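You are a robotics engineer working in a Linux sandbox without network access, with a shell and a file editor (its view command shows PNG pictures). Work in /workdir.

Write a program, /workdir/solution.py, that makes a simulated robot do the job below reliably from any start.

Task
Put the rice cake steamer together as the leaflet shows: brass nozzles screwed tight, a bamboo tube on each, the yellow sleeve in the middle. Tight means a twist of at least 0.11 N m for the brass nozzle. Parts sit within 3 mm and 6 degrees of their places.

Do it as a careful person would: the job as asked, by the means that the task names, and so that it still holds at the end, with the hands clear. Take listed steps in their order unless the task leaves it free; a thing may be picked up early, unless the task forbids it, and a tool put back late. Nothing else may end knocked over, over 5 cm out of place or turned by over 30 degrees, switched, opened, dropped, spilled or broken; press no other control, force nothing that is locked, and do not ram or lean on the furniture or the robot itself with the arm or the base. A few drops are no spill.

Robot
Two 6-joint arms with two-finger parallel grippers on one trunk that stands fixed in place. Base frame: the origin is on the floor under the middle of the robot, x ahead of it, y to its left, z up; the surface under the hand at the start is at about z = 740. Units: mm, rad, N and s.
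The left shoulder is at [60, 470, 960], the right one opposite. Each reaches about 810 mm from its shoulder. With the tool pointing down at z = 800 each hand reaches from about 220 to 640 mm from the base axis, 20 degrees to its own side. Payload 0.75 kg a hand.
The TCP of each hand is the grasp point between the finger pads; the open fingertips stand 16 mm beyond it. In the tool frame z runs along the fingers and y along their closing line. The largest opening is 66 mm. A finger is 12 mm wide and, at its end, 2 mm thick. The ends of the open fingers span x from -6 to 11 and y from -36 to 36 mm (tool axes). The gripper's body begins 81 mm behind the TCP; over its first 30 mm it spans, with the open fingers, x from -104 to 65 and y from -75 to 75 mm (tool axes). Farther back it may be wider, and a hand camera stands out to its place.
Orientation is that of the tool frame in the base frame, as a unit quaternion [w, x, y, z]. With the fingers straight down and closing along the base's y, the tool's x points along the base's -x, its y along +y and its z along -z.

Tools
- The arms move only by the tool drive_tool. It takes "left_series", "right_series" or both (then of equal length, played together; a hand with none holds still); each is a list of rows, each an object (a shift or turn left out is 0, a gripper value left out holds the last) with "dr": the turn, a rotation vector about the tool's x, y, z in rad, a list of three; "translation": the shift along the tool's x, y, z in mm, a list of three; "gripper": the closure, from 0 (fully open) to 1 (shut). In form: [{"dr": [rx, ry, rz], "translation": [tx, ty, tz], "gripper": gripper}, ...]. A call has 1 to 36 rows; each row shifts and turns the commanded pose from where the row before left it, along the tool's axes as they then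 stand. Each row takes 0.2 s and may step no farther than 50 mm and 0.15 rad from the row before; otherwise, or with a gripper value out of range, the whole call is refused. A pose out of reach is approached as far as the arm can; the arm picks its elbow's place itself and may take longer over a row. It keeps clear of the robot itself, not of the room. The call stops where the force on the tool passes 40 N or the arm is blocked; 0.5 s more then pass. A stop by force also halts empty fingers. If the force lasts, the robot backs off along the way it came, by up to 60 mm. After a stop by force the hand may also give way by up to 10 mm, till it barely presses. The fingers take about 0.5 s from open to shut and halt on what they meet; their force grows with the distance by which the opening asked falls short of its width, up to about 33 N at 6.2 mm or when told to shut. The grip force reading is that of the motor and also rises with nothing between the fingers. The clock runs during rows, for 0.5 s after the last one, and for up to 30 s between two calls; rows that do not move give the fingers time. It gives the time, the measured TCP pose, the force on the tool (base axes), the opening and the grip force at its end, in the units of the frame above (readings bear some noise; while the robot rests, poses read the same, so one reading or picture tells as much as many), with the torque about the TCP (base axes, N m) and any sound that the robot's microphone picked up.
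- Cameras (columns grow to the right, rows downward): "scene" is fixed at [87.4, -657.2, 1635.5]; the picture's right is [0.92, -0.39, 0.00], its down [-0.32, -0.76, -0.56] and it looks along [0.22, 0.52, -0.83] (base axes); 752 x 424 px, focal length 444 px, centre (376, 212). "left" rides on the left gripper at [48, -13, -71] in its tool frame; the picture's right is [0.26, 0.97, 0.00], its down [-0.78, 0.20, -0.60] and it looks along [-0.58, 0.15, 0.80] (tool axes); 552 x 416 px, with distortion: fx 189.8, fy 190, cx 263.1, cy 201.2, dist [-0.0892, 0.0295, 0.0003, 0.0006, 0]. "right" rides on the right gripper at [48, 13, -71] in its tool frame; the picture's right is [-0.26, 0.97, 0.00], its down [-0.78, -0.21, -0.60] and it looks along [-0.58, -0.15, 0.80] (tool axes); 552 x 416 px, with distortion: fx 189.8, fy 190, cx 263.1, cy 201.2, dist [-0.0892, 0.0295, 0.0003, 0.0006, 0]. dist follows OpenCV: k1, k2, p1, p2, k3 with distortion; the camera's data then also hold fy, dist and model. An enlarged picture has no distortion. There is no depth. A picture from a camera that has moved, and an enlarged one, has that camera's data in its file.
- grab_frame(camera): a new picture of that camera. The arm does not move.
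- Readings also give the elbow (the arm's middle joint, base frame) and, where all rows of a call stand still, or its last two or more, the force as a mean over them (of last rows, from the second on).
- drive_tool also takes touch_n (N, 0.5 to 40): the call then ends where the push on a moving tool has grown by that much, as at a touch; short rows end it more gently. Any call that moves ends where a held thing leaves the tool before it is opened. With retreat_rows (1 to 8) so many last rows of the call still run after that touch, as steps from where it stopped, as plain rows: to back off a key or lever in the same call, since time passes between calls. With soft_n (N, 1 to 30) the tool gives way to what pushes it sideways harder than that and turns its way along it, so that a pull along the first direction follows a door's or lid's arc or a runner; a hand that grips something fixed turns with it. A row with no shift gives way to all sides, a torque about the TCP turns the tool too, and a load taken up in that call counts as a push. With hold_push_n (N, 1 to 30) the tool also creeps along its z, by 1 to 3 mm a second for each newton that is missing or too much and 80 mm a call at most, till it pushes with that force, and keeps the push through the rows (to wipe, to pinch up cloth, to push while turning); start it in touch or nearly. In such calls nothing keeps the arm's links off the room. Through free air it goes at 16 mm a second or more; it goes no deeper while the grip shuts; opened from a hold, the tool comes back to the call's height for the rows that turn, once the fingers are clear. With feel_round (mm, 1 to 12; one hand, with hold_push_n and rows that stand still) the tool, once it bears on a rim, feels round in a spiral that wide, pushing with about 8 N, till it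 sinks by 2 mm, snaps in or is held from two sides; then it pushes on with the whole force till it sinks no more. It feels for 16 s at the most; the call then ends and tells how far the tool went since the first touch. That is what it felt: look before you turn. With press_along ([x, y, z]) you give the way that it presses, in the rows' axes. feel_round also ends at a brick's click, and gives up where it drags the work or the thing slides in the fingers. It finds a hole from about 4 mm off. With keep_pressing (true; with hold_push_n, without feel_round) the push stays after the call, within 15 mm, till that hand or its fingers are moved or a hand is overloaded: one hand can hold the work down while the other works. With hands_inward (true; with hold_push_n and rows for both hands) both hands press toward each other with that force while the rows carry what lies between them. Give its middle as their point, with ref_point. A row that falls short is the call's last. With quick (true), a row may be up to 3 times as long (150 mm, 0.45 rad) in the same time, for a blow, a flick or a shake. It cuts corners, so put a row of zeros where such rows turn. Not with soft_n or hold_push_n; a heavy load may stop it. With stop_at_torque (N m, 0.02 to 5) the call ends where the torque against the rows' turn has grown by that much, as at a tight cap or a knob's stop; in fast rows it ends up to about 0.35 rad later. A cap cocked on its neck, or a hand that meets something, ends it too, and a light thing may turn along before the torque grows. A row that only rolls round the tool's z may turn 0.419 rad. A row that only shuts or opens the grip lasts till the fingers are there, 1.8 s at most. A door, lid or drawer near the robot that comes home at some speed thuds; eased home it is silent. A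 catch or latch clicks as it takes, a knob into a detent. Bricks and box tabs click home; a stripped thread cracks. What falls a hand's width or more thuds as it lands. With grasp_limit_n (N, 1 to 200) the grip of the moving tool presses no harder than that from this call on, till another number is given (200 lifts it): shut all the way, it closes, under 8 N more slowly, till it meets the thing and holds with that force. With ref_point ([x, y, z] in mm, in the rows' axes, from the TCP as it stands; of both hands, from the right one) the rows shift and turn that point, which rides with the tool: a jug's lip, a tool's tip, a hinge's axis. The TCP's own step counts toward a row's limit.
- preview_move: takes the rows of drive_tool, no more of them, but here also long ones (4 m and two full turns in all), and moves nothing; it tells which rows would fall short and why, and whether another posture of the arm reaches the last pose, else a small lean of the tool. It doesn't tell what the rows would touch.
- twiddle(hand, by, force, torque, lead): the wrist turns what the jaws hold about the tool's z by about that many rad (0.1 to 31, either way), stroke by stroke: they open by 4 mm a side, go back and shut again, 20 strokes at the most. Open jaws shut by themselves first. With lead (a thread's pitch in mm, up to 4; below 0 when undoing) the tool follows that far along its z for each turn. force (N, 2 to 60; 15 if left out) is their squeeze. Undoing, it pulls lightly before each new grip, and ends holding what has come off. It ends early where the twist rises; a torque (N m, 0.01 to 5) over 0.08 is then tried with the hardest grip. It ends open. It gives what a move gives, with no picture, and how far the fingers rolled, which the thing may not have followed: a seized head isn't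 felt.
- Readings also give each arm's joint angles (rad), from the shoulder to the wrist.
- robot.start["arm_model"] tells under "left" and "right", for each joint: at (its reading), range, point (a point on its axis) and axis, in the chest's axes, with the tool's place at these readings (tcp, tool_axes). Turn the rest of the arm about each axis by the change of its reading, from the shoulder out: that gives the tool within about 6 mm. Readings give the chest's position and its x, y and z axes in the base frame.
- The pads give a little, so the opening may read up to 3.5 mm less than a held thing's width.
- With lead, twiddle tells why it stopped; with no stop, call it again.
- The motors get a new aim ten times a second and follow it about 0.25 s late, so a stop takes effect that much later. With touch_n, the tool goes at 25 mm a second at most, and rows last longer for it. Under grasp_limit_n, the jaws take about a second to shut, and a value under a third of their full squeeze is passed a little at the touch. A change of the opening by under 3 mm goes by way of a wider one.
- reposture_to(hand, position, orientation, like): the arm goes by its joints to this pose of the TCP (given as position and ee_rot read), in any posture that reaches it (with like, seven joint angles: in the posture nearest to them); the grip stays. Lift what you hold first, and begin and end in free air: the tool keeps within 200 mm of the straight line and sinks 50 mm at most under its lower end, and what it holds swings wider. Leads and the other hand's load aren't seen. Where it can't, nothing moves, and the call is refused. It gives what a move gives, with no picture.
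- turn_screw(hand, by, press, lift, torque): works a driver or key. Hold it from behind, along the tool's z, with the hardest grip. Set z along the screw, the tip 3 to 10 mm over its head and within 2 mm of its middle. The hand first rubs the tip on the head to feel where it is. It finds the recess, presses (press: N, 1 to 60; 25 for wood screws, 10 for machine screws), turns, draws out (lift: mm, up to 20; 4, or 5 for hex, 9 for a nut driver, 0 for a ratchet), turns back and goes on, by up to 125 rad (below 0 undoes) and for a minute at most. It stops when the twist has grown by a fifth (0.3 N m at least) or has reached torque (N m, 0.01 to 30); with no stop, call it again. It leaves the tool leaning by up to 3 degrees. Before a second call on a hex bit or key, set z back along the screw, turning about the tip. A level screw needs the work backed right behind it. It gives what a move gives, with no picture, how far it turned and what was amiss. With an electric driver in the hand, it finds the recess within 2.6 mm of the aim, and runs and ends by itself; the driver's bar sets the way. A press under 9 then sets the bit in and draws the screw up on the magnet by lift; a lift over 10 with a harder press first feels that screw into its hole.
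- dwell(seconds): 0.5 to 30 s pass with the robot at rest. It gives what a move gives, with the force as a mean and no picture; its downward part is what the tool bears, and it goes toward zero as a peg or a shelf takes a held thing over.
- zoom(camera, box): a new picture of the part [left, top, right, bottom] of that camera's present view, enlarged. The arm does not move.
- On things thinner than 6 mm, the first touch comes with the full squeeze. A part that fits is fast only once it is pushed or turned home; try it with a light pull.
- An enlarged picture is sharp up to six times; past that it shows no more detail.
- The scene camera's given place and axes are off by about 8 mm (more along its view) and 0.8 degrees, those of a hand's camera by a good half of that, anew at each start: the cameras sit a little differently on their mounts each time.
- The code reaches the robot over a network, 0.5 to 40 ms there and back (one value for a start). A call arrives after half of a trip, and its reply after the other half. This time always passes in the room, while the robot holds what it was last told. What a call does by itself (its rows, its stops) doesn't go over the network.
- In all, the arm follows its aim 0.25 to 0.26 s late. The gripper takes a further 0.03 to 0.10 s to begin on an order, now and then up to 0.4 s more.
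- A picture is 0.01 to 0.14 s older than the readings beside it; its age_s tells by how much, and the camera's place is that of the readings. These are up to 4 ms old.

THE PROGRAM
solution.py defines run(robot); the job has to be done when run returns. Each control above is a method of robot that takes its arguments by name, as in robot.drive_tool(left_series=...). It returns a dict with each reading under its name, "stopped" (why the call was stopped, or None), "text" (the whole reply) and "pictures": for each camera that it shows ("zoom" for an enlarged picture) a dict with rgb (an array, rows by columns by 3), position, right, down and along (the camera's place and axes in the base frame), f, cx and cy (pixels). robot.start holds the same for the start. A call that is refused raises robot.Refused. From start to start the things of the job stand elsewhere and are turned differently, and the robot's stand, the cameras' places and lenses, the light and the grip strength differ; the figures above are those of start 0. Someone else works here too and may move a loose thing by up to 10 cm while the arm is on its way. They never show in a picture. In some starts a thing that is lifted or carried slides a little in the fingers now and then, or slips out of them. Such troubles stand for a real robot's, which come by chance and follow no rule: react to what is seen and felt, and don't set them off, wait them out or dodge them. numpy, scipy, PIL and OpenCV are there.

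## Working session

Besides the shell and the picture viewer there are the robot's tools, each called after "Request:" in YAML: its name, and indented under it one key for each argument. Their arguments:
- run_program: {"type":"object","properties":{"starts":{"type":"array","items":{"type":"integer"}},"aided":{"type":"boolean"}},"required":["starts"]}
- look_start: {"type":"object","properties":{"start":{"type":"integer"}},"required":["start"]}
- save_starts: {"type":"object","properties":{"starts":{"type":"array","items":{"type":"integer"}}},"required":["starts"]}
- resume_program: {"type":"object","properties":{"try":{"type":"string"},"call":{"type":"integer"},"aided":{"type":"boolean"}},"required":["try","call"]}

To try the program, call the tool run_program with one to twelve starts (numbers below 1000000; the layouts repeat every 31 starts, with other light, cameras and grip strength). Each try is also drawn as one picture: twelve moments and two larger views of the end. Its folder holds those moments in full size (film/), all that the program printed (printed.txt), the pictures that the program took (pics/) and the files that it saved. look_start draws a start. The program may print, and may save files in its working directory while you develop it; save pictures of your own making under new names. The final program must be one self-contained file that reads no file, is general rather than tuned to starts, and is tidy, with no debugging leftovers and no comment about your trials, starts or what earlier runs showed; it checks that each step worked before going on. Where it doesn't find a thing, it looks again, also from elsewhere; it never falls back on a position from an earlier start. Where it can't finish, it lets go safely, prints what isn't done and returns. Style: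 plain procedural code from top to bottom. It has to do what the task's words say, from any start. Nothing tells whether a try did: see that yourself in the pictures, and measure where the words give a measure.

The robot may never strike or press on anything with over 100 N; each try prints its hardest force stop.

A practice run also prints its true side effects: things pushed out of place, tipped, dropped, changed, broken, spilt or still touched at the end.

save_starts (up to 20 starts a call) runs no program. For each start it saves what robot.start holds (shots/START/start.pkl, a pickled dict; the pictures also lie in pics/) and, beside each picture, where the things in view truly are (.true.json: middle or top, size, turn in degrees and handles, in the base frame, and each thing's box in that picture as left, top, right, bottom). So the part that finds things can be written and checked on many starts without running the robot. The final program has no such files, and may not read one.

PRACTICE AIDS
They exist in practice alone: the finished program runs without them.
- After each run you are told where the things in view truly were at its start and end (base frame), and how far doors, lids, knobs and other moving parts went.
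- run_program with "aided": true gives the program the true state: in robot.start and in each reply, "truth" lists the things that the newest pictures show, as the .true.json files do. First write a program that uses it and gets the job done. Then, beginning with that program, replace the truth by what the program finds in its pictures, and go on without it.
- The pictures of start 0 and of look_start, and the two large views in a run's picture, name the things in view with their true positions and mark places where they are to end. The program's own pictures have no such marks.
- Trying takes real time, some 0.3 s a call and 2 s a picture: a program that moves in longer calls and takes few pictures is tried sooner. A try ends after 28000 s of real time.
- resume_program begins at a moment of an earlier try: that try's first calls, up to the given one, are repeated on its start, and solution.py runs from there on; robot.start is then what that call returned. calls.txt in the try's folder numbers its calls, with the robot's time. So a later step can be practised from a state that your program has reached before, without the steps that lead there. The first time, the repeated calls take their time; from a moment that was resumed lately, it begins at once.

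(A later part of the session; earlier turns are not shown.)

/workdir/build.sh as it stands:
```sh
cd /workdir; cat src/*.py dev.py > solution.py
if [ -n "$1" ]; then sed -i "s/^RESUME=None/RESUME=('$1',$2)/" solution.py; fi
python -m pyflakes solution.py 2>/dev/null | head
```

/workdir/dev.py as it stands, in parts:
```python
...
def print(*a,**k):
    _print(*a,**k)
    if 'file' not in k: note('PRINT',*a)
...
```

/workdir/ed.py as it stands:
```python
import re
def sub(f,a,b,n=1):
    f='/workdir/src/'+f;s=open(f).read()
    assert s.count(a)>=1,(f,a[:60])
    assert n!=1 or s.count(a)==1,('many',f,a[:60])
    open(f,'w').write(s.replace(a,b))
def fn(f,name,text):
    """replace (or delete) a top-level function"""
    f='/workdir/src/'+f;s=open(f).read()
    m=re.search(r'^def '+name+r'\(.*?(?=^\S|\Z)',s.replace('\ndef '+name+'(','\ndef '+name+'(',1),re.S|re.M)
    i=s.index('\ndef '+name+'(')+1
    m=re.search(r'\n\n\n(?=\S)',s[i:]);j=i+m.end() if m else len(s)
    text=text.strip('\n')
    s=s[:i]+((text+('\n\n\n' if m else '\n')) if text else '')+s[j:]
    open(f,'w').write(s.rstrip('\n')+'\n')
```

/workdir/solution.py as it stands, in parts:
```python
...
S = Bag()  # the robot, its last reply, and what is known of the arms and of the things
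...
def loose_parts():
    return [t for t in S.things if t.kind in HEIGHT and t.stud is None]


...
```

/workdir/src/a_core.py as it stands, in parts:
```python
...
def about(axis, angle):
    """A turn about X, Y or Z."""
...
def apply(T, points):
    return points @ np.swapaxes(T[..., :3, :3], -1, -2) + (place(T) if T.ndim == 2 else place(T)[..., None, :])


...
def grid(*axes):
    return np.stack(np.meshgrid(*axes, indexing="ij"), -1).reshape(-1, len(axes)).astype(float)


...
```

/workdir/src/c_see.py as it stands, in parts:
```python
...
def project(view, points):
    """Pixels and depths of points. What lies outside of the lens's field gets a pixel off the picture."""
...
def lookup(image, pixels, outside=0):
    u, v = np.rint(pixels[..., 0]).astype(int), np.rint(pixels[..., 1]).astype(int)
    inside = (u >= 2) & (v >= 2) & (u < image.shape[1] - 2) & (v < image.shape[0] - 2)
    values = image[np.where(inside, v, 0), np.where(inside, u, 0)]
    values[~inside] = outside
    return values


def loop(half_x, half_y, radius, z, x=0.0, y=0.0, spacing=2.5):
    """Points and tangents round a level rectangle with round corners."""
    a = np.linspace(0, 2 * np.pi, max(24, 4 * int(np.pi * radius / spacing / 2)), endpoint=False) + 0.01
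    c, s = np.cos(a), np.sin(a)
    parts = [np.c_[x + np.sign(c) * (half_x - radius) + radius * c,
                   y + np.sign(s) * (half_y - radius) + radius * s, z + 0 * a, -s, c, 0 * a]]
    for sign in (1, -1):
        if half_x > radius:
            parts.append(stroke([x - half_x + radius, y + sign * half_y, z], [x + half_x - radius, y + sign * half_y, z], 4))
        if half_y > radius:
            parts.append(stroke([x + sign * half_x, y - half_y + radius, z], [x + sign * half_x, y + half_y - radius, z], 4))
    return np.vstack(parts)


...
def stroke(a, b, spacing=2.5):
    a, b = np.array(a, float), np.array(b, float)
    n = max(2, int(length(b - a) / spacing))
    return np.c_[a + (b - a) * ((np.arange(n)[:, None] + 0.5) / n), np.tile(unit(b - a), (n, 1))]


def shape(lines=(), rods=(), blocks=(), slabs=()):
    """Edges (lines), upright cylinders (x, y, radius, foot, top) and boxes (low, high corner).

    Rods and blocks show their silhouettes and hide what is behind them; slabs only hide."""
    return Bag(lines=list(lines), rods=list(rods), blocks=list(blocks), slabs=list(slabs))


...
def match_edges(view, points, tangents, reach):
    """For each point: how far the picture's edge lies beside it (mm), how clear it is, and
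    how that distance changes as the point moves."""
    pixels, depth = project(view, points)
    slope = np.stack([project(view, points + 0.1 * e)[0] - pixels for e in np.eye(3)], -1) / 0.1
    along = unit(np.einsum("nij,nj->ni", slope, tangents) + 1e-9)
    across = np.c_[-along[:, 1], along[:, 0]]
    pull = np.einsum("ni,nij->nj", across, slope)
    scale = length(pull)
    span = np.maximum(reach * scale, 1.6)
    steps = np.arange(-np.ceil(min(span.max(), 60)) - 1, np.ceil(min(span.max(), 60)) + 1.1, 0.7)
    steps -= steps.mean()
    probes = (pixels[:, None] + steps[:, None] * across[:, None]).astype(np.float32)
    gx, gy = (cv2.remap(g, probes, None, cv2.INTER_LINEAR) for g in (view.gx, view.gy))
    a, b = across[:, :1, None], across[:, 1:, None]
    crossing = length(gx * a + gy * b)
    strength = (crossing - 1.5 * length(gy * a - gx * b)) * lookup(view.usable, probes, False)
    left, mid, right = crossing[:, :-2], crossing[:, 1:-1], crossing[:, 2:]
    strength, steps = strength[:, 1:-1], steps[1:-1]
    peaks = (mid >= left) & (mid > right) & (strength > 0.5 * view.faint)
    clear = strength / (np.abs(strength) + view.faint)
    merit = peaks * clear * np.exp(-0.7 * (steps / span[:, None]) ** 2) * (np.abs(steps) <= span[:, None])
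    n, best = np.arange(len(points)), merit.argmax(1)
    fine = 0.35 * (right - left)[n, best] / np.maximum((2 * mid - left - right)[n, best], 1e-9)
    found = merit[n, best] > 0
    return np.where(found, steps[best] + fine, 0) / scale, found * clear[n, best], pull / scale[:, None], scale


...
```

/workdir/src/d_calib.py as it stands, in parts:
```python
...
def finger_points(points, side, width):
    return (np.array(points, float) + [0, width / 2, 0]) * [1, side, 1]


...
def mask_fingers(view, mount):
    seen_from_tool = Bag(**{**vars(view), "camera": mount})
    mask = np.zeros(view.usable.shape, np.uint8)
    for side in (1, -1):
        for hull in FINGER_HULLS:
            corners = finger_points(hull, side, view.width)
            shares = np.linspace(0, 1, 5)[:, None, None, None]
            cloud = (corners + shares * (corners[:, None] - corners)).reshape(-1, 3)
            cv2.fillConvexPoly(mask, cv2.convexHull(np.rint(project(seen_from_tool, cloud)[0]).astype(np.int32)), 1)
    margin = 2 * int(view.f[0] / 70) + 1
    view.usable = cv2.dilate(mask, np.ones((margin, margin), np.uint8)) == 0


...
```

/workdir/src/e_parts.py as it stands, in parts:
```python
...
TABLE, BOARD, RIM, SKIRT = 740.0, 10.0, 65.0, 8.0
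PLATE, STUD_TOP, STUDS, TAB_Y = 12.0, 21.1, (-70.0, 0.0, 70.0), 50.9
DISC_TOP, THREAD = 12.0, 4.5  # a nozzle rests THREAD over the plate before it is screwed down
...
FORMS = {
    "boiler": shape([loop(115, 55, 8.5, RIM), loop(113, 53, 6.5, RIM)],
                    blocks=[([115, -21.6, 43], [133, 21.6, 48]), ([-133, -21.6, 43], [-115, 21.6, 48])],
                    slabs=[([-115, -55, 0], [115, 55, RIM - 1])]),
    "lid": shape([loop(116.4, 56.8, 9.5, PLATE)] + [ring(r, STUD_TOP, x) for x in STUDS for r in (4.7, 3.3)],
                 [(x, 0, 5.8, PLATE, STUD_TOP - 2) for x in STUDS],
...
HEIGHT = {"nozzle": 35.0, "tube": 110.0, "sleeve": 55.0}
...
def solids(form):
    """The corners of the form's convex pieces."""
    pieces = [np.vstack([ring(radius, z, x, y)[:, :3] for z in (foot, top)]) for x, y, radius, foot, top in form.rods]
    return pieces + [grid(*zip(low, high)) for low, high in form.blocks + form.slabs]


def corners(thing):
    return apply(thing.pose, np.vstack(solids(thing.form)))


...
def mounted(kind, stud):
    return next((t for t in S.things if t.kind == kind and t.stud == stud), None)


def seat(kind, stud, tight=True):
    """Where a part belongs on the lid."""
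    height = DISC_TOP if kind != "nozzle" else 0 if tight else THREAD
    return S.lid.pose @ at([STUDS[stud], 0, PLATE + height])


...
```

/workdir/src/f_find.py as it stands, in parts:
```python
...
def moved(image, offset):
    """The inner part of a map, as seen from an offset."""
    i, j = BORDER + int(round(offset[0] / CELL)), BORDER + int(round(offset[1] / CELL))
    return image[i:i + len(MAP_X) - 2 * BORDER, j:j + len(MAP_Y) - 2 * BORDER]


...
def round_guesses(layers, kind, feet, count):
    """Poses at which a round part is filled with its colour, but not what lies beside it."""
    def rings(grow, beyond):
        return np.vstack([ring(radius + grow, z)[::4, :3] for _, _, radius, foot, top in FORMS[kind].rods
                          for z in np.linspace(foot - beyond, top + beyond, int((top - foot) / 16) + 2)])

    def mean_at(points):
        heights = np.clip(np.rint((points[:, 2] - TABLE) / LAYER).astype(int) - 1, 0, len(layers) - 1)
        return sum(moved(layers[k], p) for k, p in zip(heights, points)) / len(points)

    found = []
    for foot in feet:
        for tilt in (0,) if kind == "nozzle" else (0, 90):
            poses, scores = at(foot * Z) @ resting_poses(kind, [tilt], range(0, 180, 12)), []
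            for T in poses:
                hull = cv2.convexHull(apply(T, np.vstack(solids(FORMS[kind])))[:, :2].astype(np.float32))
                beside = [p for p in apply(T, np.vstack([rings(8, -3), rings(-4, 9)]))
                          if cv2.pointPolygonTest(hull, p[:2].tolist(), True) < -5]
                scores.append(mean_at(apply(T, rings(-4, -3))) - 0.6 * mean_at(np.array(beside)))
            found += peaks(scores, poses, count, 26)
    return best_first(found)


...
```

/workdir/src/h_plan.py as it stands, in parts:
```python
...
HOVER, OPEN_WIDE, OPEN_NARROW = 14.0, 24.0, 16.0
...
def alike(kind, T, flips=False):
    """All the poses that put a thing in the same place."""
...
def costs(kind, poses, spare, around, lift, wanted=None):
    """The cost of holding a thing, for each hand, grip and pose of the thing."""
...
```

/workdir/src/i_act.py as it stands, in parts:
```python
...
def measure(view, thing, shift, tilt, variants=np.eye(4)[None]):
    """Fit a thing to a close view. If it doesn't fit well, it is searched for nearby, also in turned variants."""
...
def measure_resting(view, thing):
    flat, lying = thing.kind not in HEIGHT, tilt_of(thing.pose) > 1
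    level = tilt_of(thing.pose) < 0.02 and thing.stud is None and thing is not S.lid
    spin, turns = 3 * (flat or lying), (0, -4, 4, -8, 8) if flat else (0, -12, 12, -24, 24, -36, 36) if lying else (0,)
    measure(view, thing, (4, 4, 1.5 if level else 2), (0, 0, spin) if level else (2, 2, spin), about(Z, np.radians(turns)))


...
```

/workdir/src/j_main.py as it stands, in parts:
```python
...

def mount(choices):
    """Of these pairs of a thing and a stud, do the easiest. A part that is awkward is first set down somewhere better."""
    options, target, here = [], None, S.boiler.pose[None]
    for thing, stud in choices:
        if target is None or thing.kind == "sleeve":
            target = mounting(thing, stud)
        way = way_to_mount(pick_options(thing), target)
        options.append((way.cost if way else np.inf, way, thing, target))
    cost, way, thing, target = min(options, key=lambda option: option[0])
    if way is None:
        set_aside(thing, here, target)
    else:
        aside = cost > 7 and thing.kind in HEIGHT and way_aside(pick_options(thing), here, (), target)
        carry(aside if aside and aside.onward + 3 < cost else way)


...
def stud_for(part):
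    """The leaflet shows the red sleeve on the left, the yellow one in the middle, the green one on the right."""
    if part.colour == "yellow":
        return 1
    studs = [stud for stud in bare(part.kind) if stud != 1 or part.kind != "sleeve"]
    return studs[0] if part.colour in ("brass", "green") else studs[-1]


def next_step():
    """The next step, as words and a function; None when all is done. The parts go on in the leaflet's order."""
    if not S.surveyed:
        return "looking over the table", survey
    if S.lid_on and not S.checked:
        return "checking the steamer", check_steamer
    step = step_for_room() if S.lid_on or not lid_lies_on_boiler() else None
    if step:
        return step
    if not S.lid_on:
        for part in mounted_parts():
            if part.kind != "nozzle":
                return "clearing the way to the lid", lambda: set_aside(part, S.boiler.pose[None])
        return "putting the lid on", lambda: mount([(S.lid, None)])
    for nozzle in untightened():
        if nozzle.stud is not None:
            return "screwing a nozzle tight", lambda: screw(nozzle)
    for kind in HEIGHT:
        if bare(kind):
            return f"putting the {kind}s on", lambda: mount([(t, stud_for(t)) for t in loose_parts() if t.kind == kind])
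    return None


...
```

```bash
cd /workdir; for s in 64 62; do echo == $s; grep "seated\|FALSE SEAT\|PRINT\|EVENT\|clearing" runs/032_start$s/trace.txt | cut -c1-130 | head -24; done
```

```text
== 64
92 159s FALSE SEAT 2 late 1
705 907s   seated True 5.0 0.7 [379.5  27.9 740. ] z[0. 0.] yaw90.5 TRUE [380, 27, 772] -89 T0
710 919s   seated False 1.4 0.3 [378.8  34.5 740. ] z[0. 0.] yaw90.6 TRUE [380, 27, 772] -89 T0
714 929s   seated True 7.0 0.3 [380.2  28.1 740. ] z[0. 0.] yaw90.4 TRUE [380, 27, 772] -89 T0
718 939s   seated True 8.0 0.3 [379.1  27.  740. ] z[0. 0.] yaw90.6 TRUE [380, 27, 772] -89 T0
721 945s   seated False 1.4 0.9 [380.1  35.4 740. ] z[0. 0.] yaw90.4 TRUE [380, 27, 772] -89 T0
721 945s STEP clearing the way to the lid cpu 96 
744 980s STEP clearing the way to the lid cpu 98 
779 1034s STEP clearing the way to the lid cpu 100 
810 1096s STEP clearing the way to the lid cpu 108 
838 1132s STEP clearing the way to the lid cpu 110 
867 1177s STEP clearing the way to the lid cpu 112 
934 1274s   seated True 5.0 1.0 [375.9  26.4 740. ] z[0. 0.] yaw90.0 TRUE [377, 31, 772] -90 T0
937 1280s   seated True 2.1 1.1 [376.   32.7 740. ] z[0. 0.] yaw90.0 TRUE [377, 31, 772] -90 T0
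1153 1588s   seated True 1.0 0.2 [376.8  32.  740. ] z[0. 0.] yaw89.9 TRUE [377, 31, 772] -90 T0
1154 1594s PRINT The steamer is put together.
1154 1594s PRINT time 1594 cpu 145 MB 253
== 62
99 169s FALSE SEAT 2 late 1
781 998s   seated True 7.0 0.8 [385.6 -82.  740. ] z[0. 0.] yaw-8.2 TRUE [384, -81, 772] -8 T0
784 1004s   seated False 2.9 1.3 [392.4 -82.2 740. ] z[0. 0.] yaw-8.4 TRUE [384, -81, 772] -8 T0
787 1009s   seated False 0.5 0.5 [393.  -82.7 740. ] z[0. 0.] yaw-8.4 TRUE [384, -81, 772] -8 T0
790 1016s   seated True 7.0 0.4 [384.9 -80.6 740. ] z[0. 0.] yaw-8.5 TRUE [384, -81, 772] -8 T0
795 1027s   seated False 1.0 0.9 [391.9 -81.1 740. ] z[0. 0.] yaw-8.5 TRUE [384, -81, 772] -8 T0
795 1027s STEP clearing the way to the lid cpu 95 
824 1073s STEP clearing the way to the lid cpu 97 
859 1124s STEP clearing the way to the lid cpu 99 
887 1161s STEP clearing the way to the lid cpu 101 
914 1204s STEP clearing the way to the lid cpu 104 
940 1240s STEP clearing the way to the lid cpu 106 
1013 1330s   seated True 1.0 0.3 [383.9 -82.7 740. ] z[0. 0.] yaw-8.0 TRUE [383, -82, 772] -8 T0
1220 1623s   seated False 0.3 0.2 [385.1 -81.5 740. ] z[0. 0.] yaw-7.9 TRUE [383, -82, 772] -8 T0
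1223 1631s   seated True 1.0 0.1 [383.8 -83.5 740. ] z[0. 0.] yaw-8.1 TRUE [383, -82, 772] -8 T0
1224 1635s PRINT The steamer is put together.
1224 1635s PRINT time 1635 cpu 136 MB 247
```

```bash
cd /workdir; sed -i 's/^FAKE=1/FAKE=0/' dev.py; cat src/*.py > final.py; python -m pyflakes final.py; awk 'length>120 {print FILENAME":"FNR": "length": "$0}' src/*.py; python - <<'EOF'
import re,ast
s=open('/workdir/final.py').read();t=ast.parse(s)
names=[n.name for n in t.body if isinstance(n,(ast.FunctionDef,ast.ClassDef))]+[x.id for n in t.body if isinstance(n,ast.Assign) for tg in n.targets for x in ast.walk(tg) if isinstance(x,ast.Name)]
print([n for n in names if len(re.findall(r'\b'+n+r'\b',s))<2])
print([n for n in set(names) if names.count(n)>1])
EOF
```

```text
src/c_see.py:47: 125:             parts.append(stroke([x - half_x + radius, y + sign * half_y, z], [x + half_x - radius, y + sign * half_y, z], 4))
src/c_see.py:49: 125:             parts.append(stroke([x + sign * half_x, y - half_y + radius, z], [x + sign * half_x, y + half_y - radius, z], 4))
src/e_parts.py:13: 124:                  [([-half_x, half_y - 6, BOARD], [half_x, half_y, 32])], [([-half_x, -half_y, 0], [half_x, half_y, BOARD])])
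src/e_parts.py:36: 131: ROUND_PARTS = [("sleeve", "red"), ("sleeve", "green"), ("sleeve", "yellow")] + 3 * [("tube", "bamboo")] + 3 * [("nozzle", "brass")]
src/f_find.py:119: 122:             score = sum(moved(facing, p) * float(ty**2 - tx**2) for p, (tx, ty) in zip(apply(T, rim[:, :3]), rim[:, 3:5]))
src/f_find.py:142: 122:     studs, tabs = apply(turns, grid(STUDS, [0], [PLATE + 5])), apply(turns, grid((-10, 10), (-TAB_Y, TAB_Y), [PLATE + 9]))
src/f_find.py:143: 125:     plate, filled = apply(turns, grid((-95, -35, 35, 95), (-25, 25), [PLATE + 3])), np.maximum(wood, np.maximum(brass, dark))
src/h_plan.py:14: 122: ENTRY = {"lid": SKIRT, "nozzle": STUD_TOP - PLATE - THREAD, "tube": HEIGHT["nozzle"] - DISC_TOP, "sleeve": HEIGHT["tube"]}
src/h_plan.py:98: 126:             options.append(Bag(cost=total[i, j], hand=hand, thing=thing, grip=tools[g], start=picks.starts[i], goal=goals[j]))
src/h_plan.py:115: 121:         tables.append(costs(kind, goals[-1], OPEN_NARROW, around, ENTRY[kind] - drop + 30) + drop / 12 + 6 * (drop > 40))
src/h_plan.py:178: 124:                 again = costs(kind, alike(kind, rest, True), OPEN_WIDE, picks.around, 100, np.isfinite(target.costs.min(2)))
src/h_plan.py:228: 124:     """What the boiler is slid by. Tubes keep the hand from the lid's tabs; the middle stud's part can't turn the boiler."""
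src/i_act.py:41: 123:     measure(view, thing, (4, 4, 1.5 if level else 2), (0, 0, spin) if level else (2, 2, spin), about(Z, np.radians(turns)))
src/j_main.py:97: 122:     """Of these pairs of a thing and a stud, do the easiest. A part that is awkward is first set down somewhere better."""
src/j_main.py:160: 123:     return sorted((stud for stud in range(len(STUDS)) if not mounted(kind, stud)), key=lambda stud: seat(kind, stud)[1, 3])
[]
[]
python3.13: No module named pyflakes
```

```bash
cd /workdir; python - <<'EOF'
from ed import *
sub('c_see.py','''    for sign in (1, -1):
        if half_x > radius:
            parts.append(stroke([x - half_x + radius, y + sign * half_y, z], [x + half_x - radius, y + sign * half_y, z], 4))
        if half_y > radius:
            parts.append(stroke([x + sign * half_x, y - half_y + radius, z], [x + sign * half_x, y + half_y - radius, z], 4))
''','''    for sign in (1, -1):
        side_x, side_y = x + sign * half_x, y + sign * half_y
        if half_x > radius:
            parts.append(stroke([x - half_x + radius, side_y, z], [x + half_x - radius, side_y, z], 4))
        if half_y > radius:
            parts.append(stroke([side_x, y - half_y + radius, z], [side_x, y + half_y - radius, z], 4))
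''')
sub('e_parts.py','''                 [([-half_x, half_y - 6, BOARD], [half_x, half_y, 32])], [([-half_x, -half_y, 0], [half_x, half_y, BOARD])])''',
'''                 [([-half_x, half_y - 6, BOARD], [half_x, half_y, 32])],
                 [([-half_x, -half_y, 0], [half_x, half_y, BOARD])])''')
sub('e_parts.py','''ROUND_PARTS = [("sleeve", "red"), ("sleeve", "green"), ("sleeve", "yellow")] + 3 * [("tube", "bamboo")] + 3 * [("nozzle", "brass")]''',
'''ROUND_PARTS = ([("sleeve", "red"), ("sleeve", "green"), ("sleeve", "yellow")]
               + 3 * [("tube", "bamboo")] + 3 * [("nozzle", "brass")])''')
sub('f_find.py','''            score = sum(moved(facing, p) * float(ty**2 - tx**2) for p, (tx, ty) in zip(apply(T, rim[:, :3]), rim[:, 3:5]))
            if "board" in kind:
                score += sum(moved(wood, 0.94 * p) - moved(wood, 1.08 * p) for p in apply(T, rim[:, :3]))
            else:
                score -= sum(moved(wood, 0.7 * p) for p in apply(T, rim[:, :3])) / 2
''','''            points = apply(T, rim[:, :3])
            score = sum(moved(facing, p) * float(ty**2 - tx**2) for p, (tx, ty) in zip(points, rim[:, 3:5]))
            if "board" in kind:
                score += sum(moved(wood, 0.94 * p) - moved(wood, 1.08 * p) for p in points)
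            else:
                score -= sum(moved(wood, 0.7 * p) for p in points) / 2
''')
sub('f_find.py','''    studs, tabs = apply(turns, grid(STUDS, [0], [PLATE + 5])), apply(turns, grid((-10, 10), (-TAB_Y, TAB_Y), [PLATE + 9]))
    plate, filled = apply(turns, grid((-95, -35, 35, 95), (-25, 25), [PLATE + 3])), np.maximum(wood, np.maximum(brass, dark))
    lowest = apply(turns, solids(FORMS["lid"])[-1])[..., 2].min(1)
''','''    studs = apply(turns, grid(STUDS, [0], [PLATE + 5]))
    tabs = apply(turns, grid((-10, 10), (-TAB_Y, TAB_Y), [PLATE + 9]))
    plate = apply(turns, grid((-95, -35, 35, 95), (-25, 25), [PLATE + 3]))
    filled, lowest = np.maximum(wood, np.maximum(brass, dark)), apply(turns, solids(FORMS["lid"])[-1])[..., 2].min(1)
''')
sub('h_plan.py','''ENTRY = {"lid": SKIRT, "nozzle": STUD_TOP - PLATE - THREAD, "tube": HEIGHT["nozzle"] - DISC_TOP, "sleeve": HEIGHT["tube"]}''',
'''# The height over its seat at which a thing meets what it goes on.
ENTRY = {"lid": SKIRT, "nozzle": STUD_TOP - PLATE - THREAD, "tube": HEIGHT["nozzle"] - DISC_TOP,
         "sleeve": HEIGHT["tube"]}''')
sub('h_plan.py','''            options.append(Bag(cost=total[i, j], hand=hand, thing=thing, grip=tools[g], start=picks.starts[i], goal=goals[j]))''',
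'''            options.append(Bag(cost=total[i, j], hand=hand, thing=thing, grip=tools[g],
                               start=picks.starts[i], goal=goals[j]))''')
sub('h_plan.py','''        tables.append(costs(kind, goals[-1], OPEN_NARROW, around, ENTRY[kind] - drop + 30) + drop / 12 + 6 * (drop > 40))''',
'''        table = costs(kind, goals[-1], OPEN_NARROW, around, ENTRY[kind] - drop + 30)
        tables.append(table + drop / 12 + 6 * (drop > 40))''')
sub('h_plan.py','''                again = costs(kind, alike(kind, rest, True), OPEN_WIDE, picks.around, 100, np.isfinite(target.costs.min(2)))
''','''                useful = np.isfinite(target.costs.min(2))
                again = costs(kind, alike(kind, rest, True), OPEN_WIDE, picks.around, 100, useful)
''')
sub('h_plan.py','''"""What the boiler is slid by. Tubes keep the hand from the lid's tabs; the middle stud's part can't turn the boiler."""''',
'''"""What the boiler is slid by. Tubes keep the hand from the lid's tabs; a round part can't turn the boiler."""''')
sub('i_act.py','''    spin, turns = 3 * (flat or lying), (0, -4, 4, -8, 8) if flat else (0, -12, 12, -24, 24, -36, 36) if lying else (0,)
    measure(view, thing, (4, 4, 1.5 if level else 2), (0, 0, spin) if level else (2, 2, spin), about(Z, np.radians(turns)))
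''','''    turns = (0, -4, 4, -8, 8) if flat else (0, -12, 12, -24, 24, -36, 36) if lying else (0,)
    height, rock = (1.5, 0) if level else (2, 2)
    measure(view, thing, (4, 4, height), (rock, rock, 3 * (flat or lying)), about(Z, np.radians(turns)))
''')
sub('j_main.py','''"""Of these pairs of a thing and a stud, do the easiest. A part that is awkward is first set down somewhere better."""''',
'''"""Of these pairs of a thing and a stud, do the easiest. An awkward part is first set down somewhere better."""''')
sub('j_main.py','''    return sorted((stud for stud in range(len(STUDS)) if not mounted(kind, stud)), key=lambda stud: seat(kind, stud)[1, 3])''',
'''    studs = [stud for stud in range(len(STUDS)) if not mounted(kind, stud)]
    return sorted(studs, key=lambda stud: seat(kind, stud)[1, 3])''')
sub('d_calib.py','''            corners = finger_points(hull, side, view.width)
            shares = np.linspace(0, 1, 5)[:, None, None, None]
            cloud = (corners + shares * (corners[:, None] - corners)).reshape(-1, 3)''','''            tips = finger_points(hull, side, view.width)
            shares = np.linspace(0, 1, 5)[:, None, None, None]
            cloud = (tips + shares * (tips[:, None] - tips)).reshape(-1, 3)''')
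EOF
cat > lint.py <<'EOF'
import ast,symtable,builtins,sys
s=open(sys.argv[1]).read();top=symtable.symtable(s,'f','exec');G={x.get_name() for x in top.get_symbols() if x.is_assigned() or x.is_imported() or x.is_namespace()}
def free(t): return {x.get_name() for c in t.get_children() for x in c.get_symbols() if x.is_free()}|{n for c in t.get_children() for n in free(c)}
def walk(t,path):
    for x in t.get_symbols():
        n=x.get_name()
        if x.is_global() and x.is_referenced() and n not in G and not hasattr(builtins,n): print('undefined',path,n)
        if t is not top and x.is_local() and not x.is_referenced() and n not in free(t) and n!='_' and not n.startswith('.') and t.get_type()!='class': print('unused',path,n)
        if t is not top and x.is_local() and n in G and not n.startswith('_'): print('shadows',path,n)
    for c in t.get_children(): walk(c,path+'.'+c.get_name())
walk(top,'')
for k,l in enumerate(s.split('\n'),1):
    if len(l)>120 or l!=l.rstrip(): print('line',k,len(l))
EOF
sed -i '/pyflakes/d' build.sh; cat src/*.py > final.py; python lint.py final.py; wc final.py
```

```text
shadows .read_pose x
shadows .read_pose y
shadows .read_pose z
shadows .project x
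shadows .project y
shadows .project r
shadows .lookup inside
shadows .loop radius
shadows .loop z
shadows .loop x
shadows .loop y
shadows .ring radius
shadows .ring z
shadows .ring x
shadows .ring y
shadows .inside x
shadows .inside y
shadows .inside radius
shadows .hidden x
shadows .hidden y
shadows .hidden radius
shadows .outline x
shadows .outline y
shadows .outline radius
unused .match_edges depth
shadows .match_edges peaks
unused .scan score
unused .finger_edges width
shadows .mask_fingers mount
shadows .calibrate r
shadows .board_form x
unused .solids x
shadows .solids x
unused .solids y
shadows .solids y
unused .solids radius
shadows .solids radius
shadows .solids z
unused .thing_cloud points
unused .but thing
unused .over low
unused .level_at points
shadows .tints r
unused .balance_colours points
shadows .overlay z
shadows .overlay x
shadows .overlay y
shadows .colour_maps z
shadows .edge_map z
shadows .peaks x
shadows .peaks y
unused .resting_poses yaws
unused .round_guesses hull
shadows .round_guesses beside
unused .round_guesses.rings grow
unused .round_guesses.rings beyond
shadows .round_guesses.rings radius
shadows .round_guesses.rings z
unused .best_fit tilt
unused .flat_candidates rivals
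unused .search_flat others
unused .search_flat turns
unused .search_flat tilt
shadows .straighten x
shadows .straighten y
shadows .straighten.lambda z
shadows .find_clutter x
shadows .find_clutter y
shadows .find_clutter z
unused .finger_cloud width
shadows .finger_cloud z
unused .finger_cloud points
shadows .finger_cloud x
shadows .finger_cloud y
shadows .grips x
shadows .grips y
unused .free_spots taken
unused .stud_reach poses
unused .lid_strain tools
unused .lid_strain lifts
unused .lid_strain ends
unused .drag_grips tools
unused .drag_grips grip_costs
unused .drag_grips stops
unused .in_the_way path
unused .barred_parts boiler
shadows .boiler_path x
shadows .boiler_path y
unused .is_in_place view
unused .is_in_place part
shadows .is_in_place z
unused .drag lift
shadows .survey_pictures x
shadows .survey_pictures y
shadows .survey_pictures z
  2163  13508 101468 final.py
```

```bash
cd /workdir; python - <<'EOF'
from ed import *
sub('c_see.py','''    inside = (u >= 2) & (v >= 2) & (u < image.shape[1] - 2) & (v < image.shape[0] - 2)
    values = image[np.where(inside, v, 0), np.where(inside, u, 0)]
    values[~inside] = outside''','''    within = (u >= 2) & (v >= 2) & (u < image.shape[1] - 2) & (v < image.shape[0] - 2)
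    values = image[np.where(within, v, 0), np.where(within, u, 0)]
    values[~within] = outside''')
sub('c_see.py','    pixels, depth = project(view, points)\n    slope','    pixels = project(view, points)[0]\n    slope')
sub('c_see.py','    peaks = (mid >= left)','    crests = (mid >= left)')
sub('c_see.py','merit = peaks * clear','merit = crests * clear')
sub('f_find.py','''                beside = [p for p in apply(T, np.vstack([rings(8, -3), rings(-4, 9)]))
                          if''','''                around = [p for p in apply(T, np.vstack([rings(8, -3), rings(-4, 9)]))
                          if''')
sub('f_find.py','mean_at(np.array(beside))','mean_at(np.array(around))')
sub('j_main.py','def mount(choices):','def put_on(choices):')
sub('j_main.py','lambda: mount([(S.lid, None)])','lambda: put_on([(S.lid, None)])')
sub('j_main.py','''            return f"putting the {kind}s on", lambda: mount([(t, stud_for(t)) for t in loose_parts() if t.kind == kind])''',
'''            choices = [(t, stud_for(t)) for t in loose_parts() if t.kind == kind]
            return f"putting the {kind}s on", lambda: put_on(choices)''')
EOF
cat src/*.py > final.py; python lint.py final.py | grep -v "^unused\|^shadows"; sh build.sh; grep -n "^FAKE\|^DROPS\|^CAP" solution.py
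```

```text
2250:CAP=3200
2272:DROPS=0
2293:FAKE=0
```

Request:
run_program:
  starts: [16,17,18,19,20]

```text
start 16: the program ran to its end; ended at 1726 s after 1245 calls; force stops 1, the hardest at 43 N; side effects: none; picture: runs/033_start16/film.png
truly, at the start (base frame, mm): steamer boiler middle [590.0, -25.0, 772.0], turned -90.0 degrees; steamer lid middle [543.0, 287.0, 764.0], turned -92.0 degrees; bamboo tube middle [498.0, -132.0, 795.0], turned 123.0 degrees; red rattan sleeve middle [668.0, -197.0, 767.0], turned -67.0 degrees; bamboo tube middle [661.0, -279.0, 795.0], turned 163.0 degrees; yellow rattan sleeve middle [450.0, -29.0, 767.0], turned -20.0 degrees; bamboo tube middle [445.0, -444.0, 795.0], turned -173.0 degrees; green rattan sleeve middle [456.0, -341.0, 777.0], turned -71.0 degrees; brass nozzle middle [397.0, 104.0, 757.0], turned -93.0 degrees; brass nozzle middle [355.0, 298.0, 757.0], turned -166.0 degrees; brass nozzle middle [424.0, 399.0, 767.0], turned -87.0 degrees; tube board middle [485.0, -293.0, 756.0], turned -89.0 degrees
truly, at the end (base frame, mm): steamer boiler middle [407.0, 27.0, 772.0], turned -90.0 degrees; steamer lid middle [407.0, 27.0, 811.0], turned -91.0 degrees; bamboo tube middle [407.0, 26.0, 875.0], turned 157.0 degrees; red rattan sleeve middle [409.0, 95.0, 848.0], turned -37.0 degrees; bamboo tube middle [408.0, 96.0, 875.0], turned -136.0 degrees; yellow rattan sleeve middle [408.0, 26.0, 848.0], turned -26.0 degrees; bamboo tube middle [407.0, -44.0, 875.0], turned -107.0 degrees; green rattan sleeve middle [407.0, -45.0, 848.0], turned -44.0 degrees; brass nozzle middle [406.0, -43.0, 826.0], turned -29.0 degrees; brass nozzle middle [407.0, 27.0, 826.0], turned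 153.0 degrees; brass nozzle middle [408.0, 97.0, 826.0], turned -131.0 degrees; tube board middle [485.0, -293.0, 756.0], turned -89.0 degrees; nozzle board middle [503.0, 289.0, 756.0], turned -92.0 degrees
While putting the nozzles on: the left arm was stopped.
While putting the nozzles on: the left arm was stopped.
While putting the nozzles on: the left arm was stopped.
While looking over the table: the brass nozzle isn't found.
While putting the sleeves on: the green sleeve isn't seen where it should be.
The steamer is put together.
time 1726 cpu 147 MB 257

start 17: the program ran to its end; ended at 953 s after 742 calls; force stops 0; side effects: none; picture: runs/033_start17/film.png
truly, at the start (base frame, mm): steamer boiler middle [474.0, -125.0, 772.0], turned 90.0 degrees; steamer lid middle [443.0, 169.0, 764.0], turned -89.0 degrees; bamboo tube middle [297.0, -198.0, 795.0], turned 52.0 degrees; red rattan sleeve middle [554.0, -307.0, 767.0], turned 179.0 degrees; bamboo tube middle [577.0, -116.0, 795.0], turned -60.0 degrees; yellow rattan sleeve middle [455.0, -360.0, 777.0], turned 8.0 degrees; bamboo tube middle [300.0, -378.0, 805.0], turned -143.0 degrees; green rattan sleeve middle [503.0, -574.0, 759.0], turned 11.0 degrees; brass nozzle middle [334.0, 351.0, 757.0], turned 101.0 degrees; brass nozzle middle [307.0, 40.0, 767.0], turned -111.0 degrees; brass nozzle middle [292.0, -47.0, 757.0], turned 69.0 degrees; nozzle board middle [403.0, 168.0, 756.0], turned -89.0 degrees; tube board middle [395.0, -418.0, 756.0], turned -85.0 degrees; steamer leaflet middle [734.0, -195.0, 873.0], turned -86.0 degrees
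truly, at the end (base frame, mm): steamer boiler middle [398.0, -106.0, 772.0], turned 89.0 degrees; steamer lid middle [398.0, -106.0, 811.0], turned -91.0 degrees; bamboo tube middle [397.0, -106.0, 875.0], turned 22.0 degrees; red rattan sleeve middle [398.0, -38.0, 848.0], turned -141.0 degrees; bamboo tube middle [399.0, -37.0, 875.0], turned -42.0 degrees; yellow rattan sleeve middle [397.0, -107.0, 848.0], turned 48.0 degrees; bamboo tube middle [396.0, -177.0, 875.0], turned -74.0 degrees; green rattan sleeve middle [396.0, -178.0, 848.0], turned -100.0 degrees; brass nozzle middle [399.0, -36.0, 826.0], turned 10.0 degrees; brass nozzle middle [398.0, -106.0, 826.0], turned -129.0 degrees; brass nozzle middle [396.0, -176.0, 826.0], turned 49.0 degrees; tube board middle [395.0, -418.0, 756.0], turned -85.0 degrees
The steamer is put together.
time 953 cpu 67 MB 245

start 18: the program ran to its end; ended at 1263 s after 927 calls; force stops 0; side effects: none; picture: runs/033_start18/film.png
truly, at the start (base frame, mm): steamer boiler middle [551.0, -36.0, 772.0], turned -88.0 degrees; steamer lid middle [536.0, 266.0, 764.0], turned -90.0 degrees; bamboo tube middle [396.0, -287.0, 805.0], turned 102.0 degrees; red rattan sleeve middle [378.0, -105.0, 767.0], turned 73.0 degrees; bamboo tube middle [547.0, -306.0, 805.0], turned -5.0 degrees; yellow rattan sleeve middle [385.0, -222.0, 777.0], turned 115.0 degrees; bamboo tube middle [447.0, -134.0, 795.0], turned 130.0 degrees; green rattan sleeve middle [458.0, -450.0, 767.0], turned 154.0 degrees; brass nozzle middle [408.0, 441.0, 757.0], turned 128.0 degrees; brass nozzle middle [395.0, 281.0, 767.0], turned 35.0 degrees; brass nozzle middle [321.0, 17.0, 757.0], turned -158.0 degrees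; nozzle board middle [496.0, 266.0, 756.0], turned -90.0 degrees; tube board middle [460.0, -305.0, 756.0], turned -90.0 degrees
truly, at the end (base frame, mm): steamer boiler middle [412.0, -32.0, 772.0], turned -112.0 degrees; steamer lid middle [412.0, -32.0, 811.0], turned -112.0 degrees; bamboo tube middle [412.0, -31.0, 875.0], turned 59.0 degrees; red rattan sleeve middle [437.0, 34.0, 848.0], turned 40.0 degrees; bamboo tube middle [438.0, 34.0, 875.0], turned 13.0 degrees; yellow rattan sleeve middle [411.0, -30.0, 848.0], turned 105.0 degrees; bamboo tube middle [385.0, -97.0, 875.0], turned 147.0 degrees; green rattan sleeve middle [385.0, -98.0, 848.0], turned -165.0 degrees; brass nozzle middle [439.0, 33.0, 826.0], turned 85.0 degrees; brass nozzle middle [412.0, -32.0, 826.0], turned -5.0 degrees; brass nozzle middle [385.0, -96.0, 826.0], turned -42.0 degrees; tube board middle [460.0, -305.0, 756.0], turned -90.0 degrees; nozzle board middle [496.0, 266.0, 756.0], turned -90.0 degrees
The steamer is put together.
time 1263 cpu 92 MB 247

start 19: the program ran to its end; ended at 1060 s after 804 calls; force stops 0; side effects: none; picture: runs/033_start19/film.png
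truly, at the start (base frame, mm): steamer boiler middle [468.0, 8.0, 772.0], turned -89.0 degrees; steamer lid middle [520.0, 424.0, 764.0], turned 85.0 degrees; bamboo tube middle [542.0, -162.0, 795.0], turned 34.0 degrees; red rattan sleeve middle [562.0, -282.0, 767.0], turned 98.0 degrees; bamboo tube middle [576.0, 17.0, 795.0], turned 177.0 degrees; yellow rattan sleeve middle [274.0, -102.0, 759.0], turned -144.0 degrees; bamboo tube middle [535.0, -359.0, 795.0], turned 13.0 degrees; green rattan sleeve middle [392.0, -330.0, 777.0], turned 4.0 degrees; brass nozzle middle [304.0, 163.0, 757.0], turned -102.0 degrees; brass nozzle middle [409.0, 419.0, 767.0], turned -51.0 degrees; brass nozzle middle [378.0, 345.0, 767.0], turned -45.0 degrees; nozzle board middle [482.0, 364.0, 756.0], turned -90.0 degrees; tube board middle [410.0, -255.0, 756.0], turned -90.0 degrees
truly, at the end (base frame, mm): steamer boiler middle [393.0, 32.0, 772.0], turned -90.0 degrees; steamer lid middle [393.0, 33.0, 811.0], turned 89.0 degrees; bamboo tube middle [393.0, 103.0, 875.0], turned 95.0 degrees; red rattan sleeve middle [394.0, 103.0, 848.0], turned 147.0 degrees; bamboo tube middle [392.0, -37.0, 875.0], turned -148.0 degrees; yellow rattan sleeve middle [392.0, 32.0, 848.0], turned -2.0 degrees; bamboo tube middle [393.0, 33.0, 875.0], turned 93.0 degrees; green rattan sleeve middle [392.0, -38.0, 848.0], turned 5.0 degrees; brass nozzle middle [392.0, -37.0, 826.0], turned -133.0 degrees; brass nozzle middle [394.0, 103.0, 826.0], turned -92.0 degrees; brass nozzle middle [393.0, 33.0, 826.0], turned -77.0 degrees; nozzle board middle [482.0, 364.0, 756.0], turned -90.0 degrees; tube board middle [410.0, -255.0, 756.0], turned -90.0 degrees; red tea towel middle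 [452.0, -746.0, 762.0]
The steamer is put together.
time 1060 cpu 75 MB 246

start 20: the program ran to its end; ended at 1090 s after 859 calls; force stops 0; side effects: none; picture: runs/033_start20/film.png
truly, at the start (base frame, mm): steamer boiler middle [432.0, 15.0, 772.0], turned 180.0 degrees; steamer lid middle [502.0, 277.0, 764.0], turned 105.0 degrees; bamboo tube middle [468.0, -299.0, 805.0], turned -75.0 degrees; red rattan sleeve middle [345.0, -97.0, 767.0], turned 89.0 degrees; bamboo tube middle [537.0, -272.0, 795.0], turned -153.0 degrees; yellow rattan sleeve middle [323.0, -267.0, 777.0], turned 85.0 degrees; bamboo tube middle [360.0, -379.0, 795.0], turned -110.0 degrees; green rattan sleeve middle [403.0, -120.0, 767.0], turned 27.0 degrees; brass nozzle middle [470.0, 443.0, 767.0], turned 118.0 degrees; brass nozzle middle [404.0, 429.0, 767.0], turned -30.0 degrees; brass nozzle middle [323.0, 146.0, 757.0], turned -47.0 degrees; tube board middle [410.0, -255.0, 756.0], turned -90.0 degrees; steamer leaflet middle [727.0, -52.0, 873.0], turned -96.0 degrees
truly, at the end (base frame, mm): steamer boiler middle [409.0, 60.0, 772.0], turned -149.0 degrees; steamer lid middle [408.0, 59.0, 811.0], turned 31.0 degrees; bamboo tube middle [468.0, 96.0, 875.0], turned 33.0 degrees; red rattan sleeve middle [469.0, 95.0, 848.0], turned 100.0 degrees; bamboo tube middle [408.0, 59.0, 875.0], turned -167.0 degrees; yellow rattan sleeve middle [410.0, 58.0, 848.0], turned 66.0 degrees; bamboo tube middle [349.0, 22.0, 875.0], turned -113.0 degrees; green rattan sleeve middle [349.0, 22.0, 848.0], turned 7.0 degrees; brass nozzle middle [348.0, 23.0, 826.0], turned 69.0 degrees; brass nozzle middle [408.0, 59.0, 826.0], turned -70.0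 degrees; brass nozzle middle [468.0, 96.0, 826.0], turned -36.0 degrees; nozzle board middle [451.0, 353.0, 756.0], turned -76.0 degrees; tube board middle [410.0, -255.0, 756.0], turned -90.0 degrees; red tea towel middle [452.0, -746.0, 762.0]
The steamer is put together.
time 1090 cpu 83 MB 246
```

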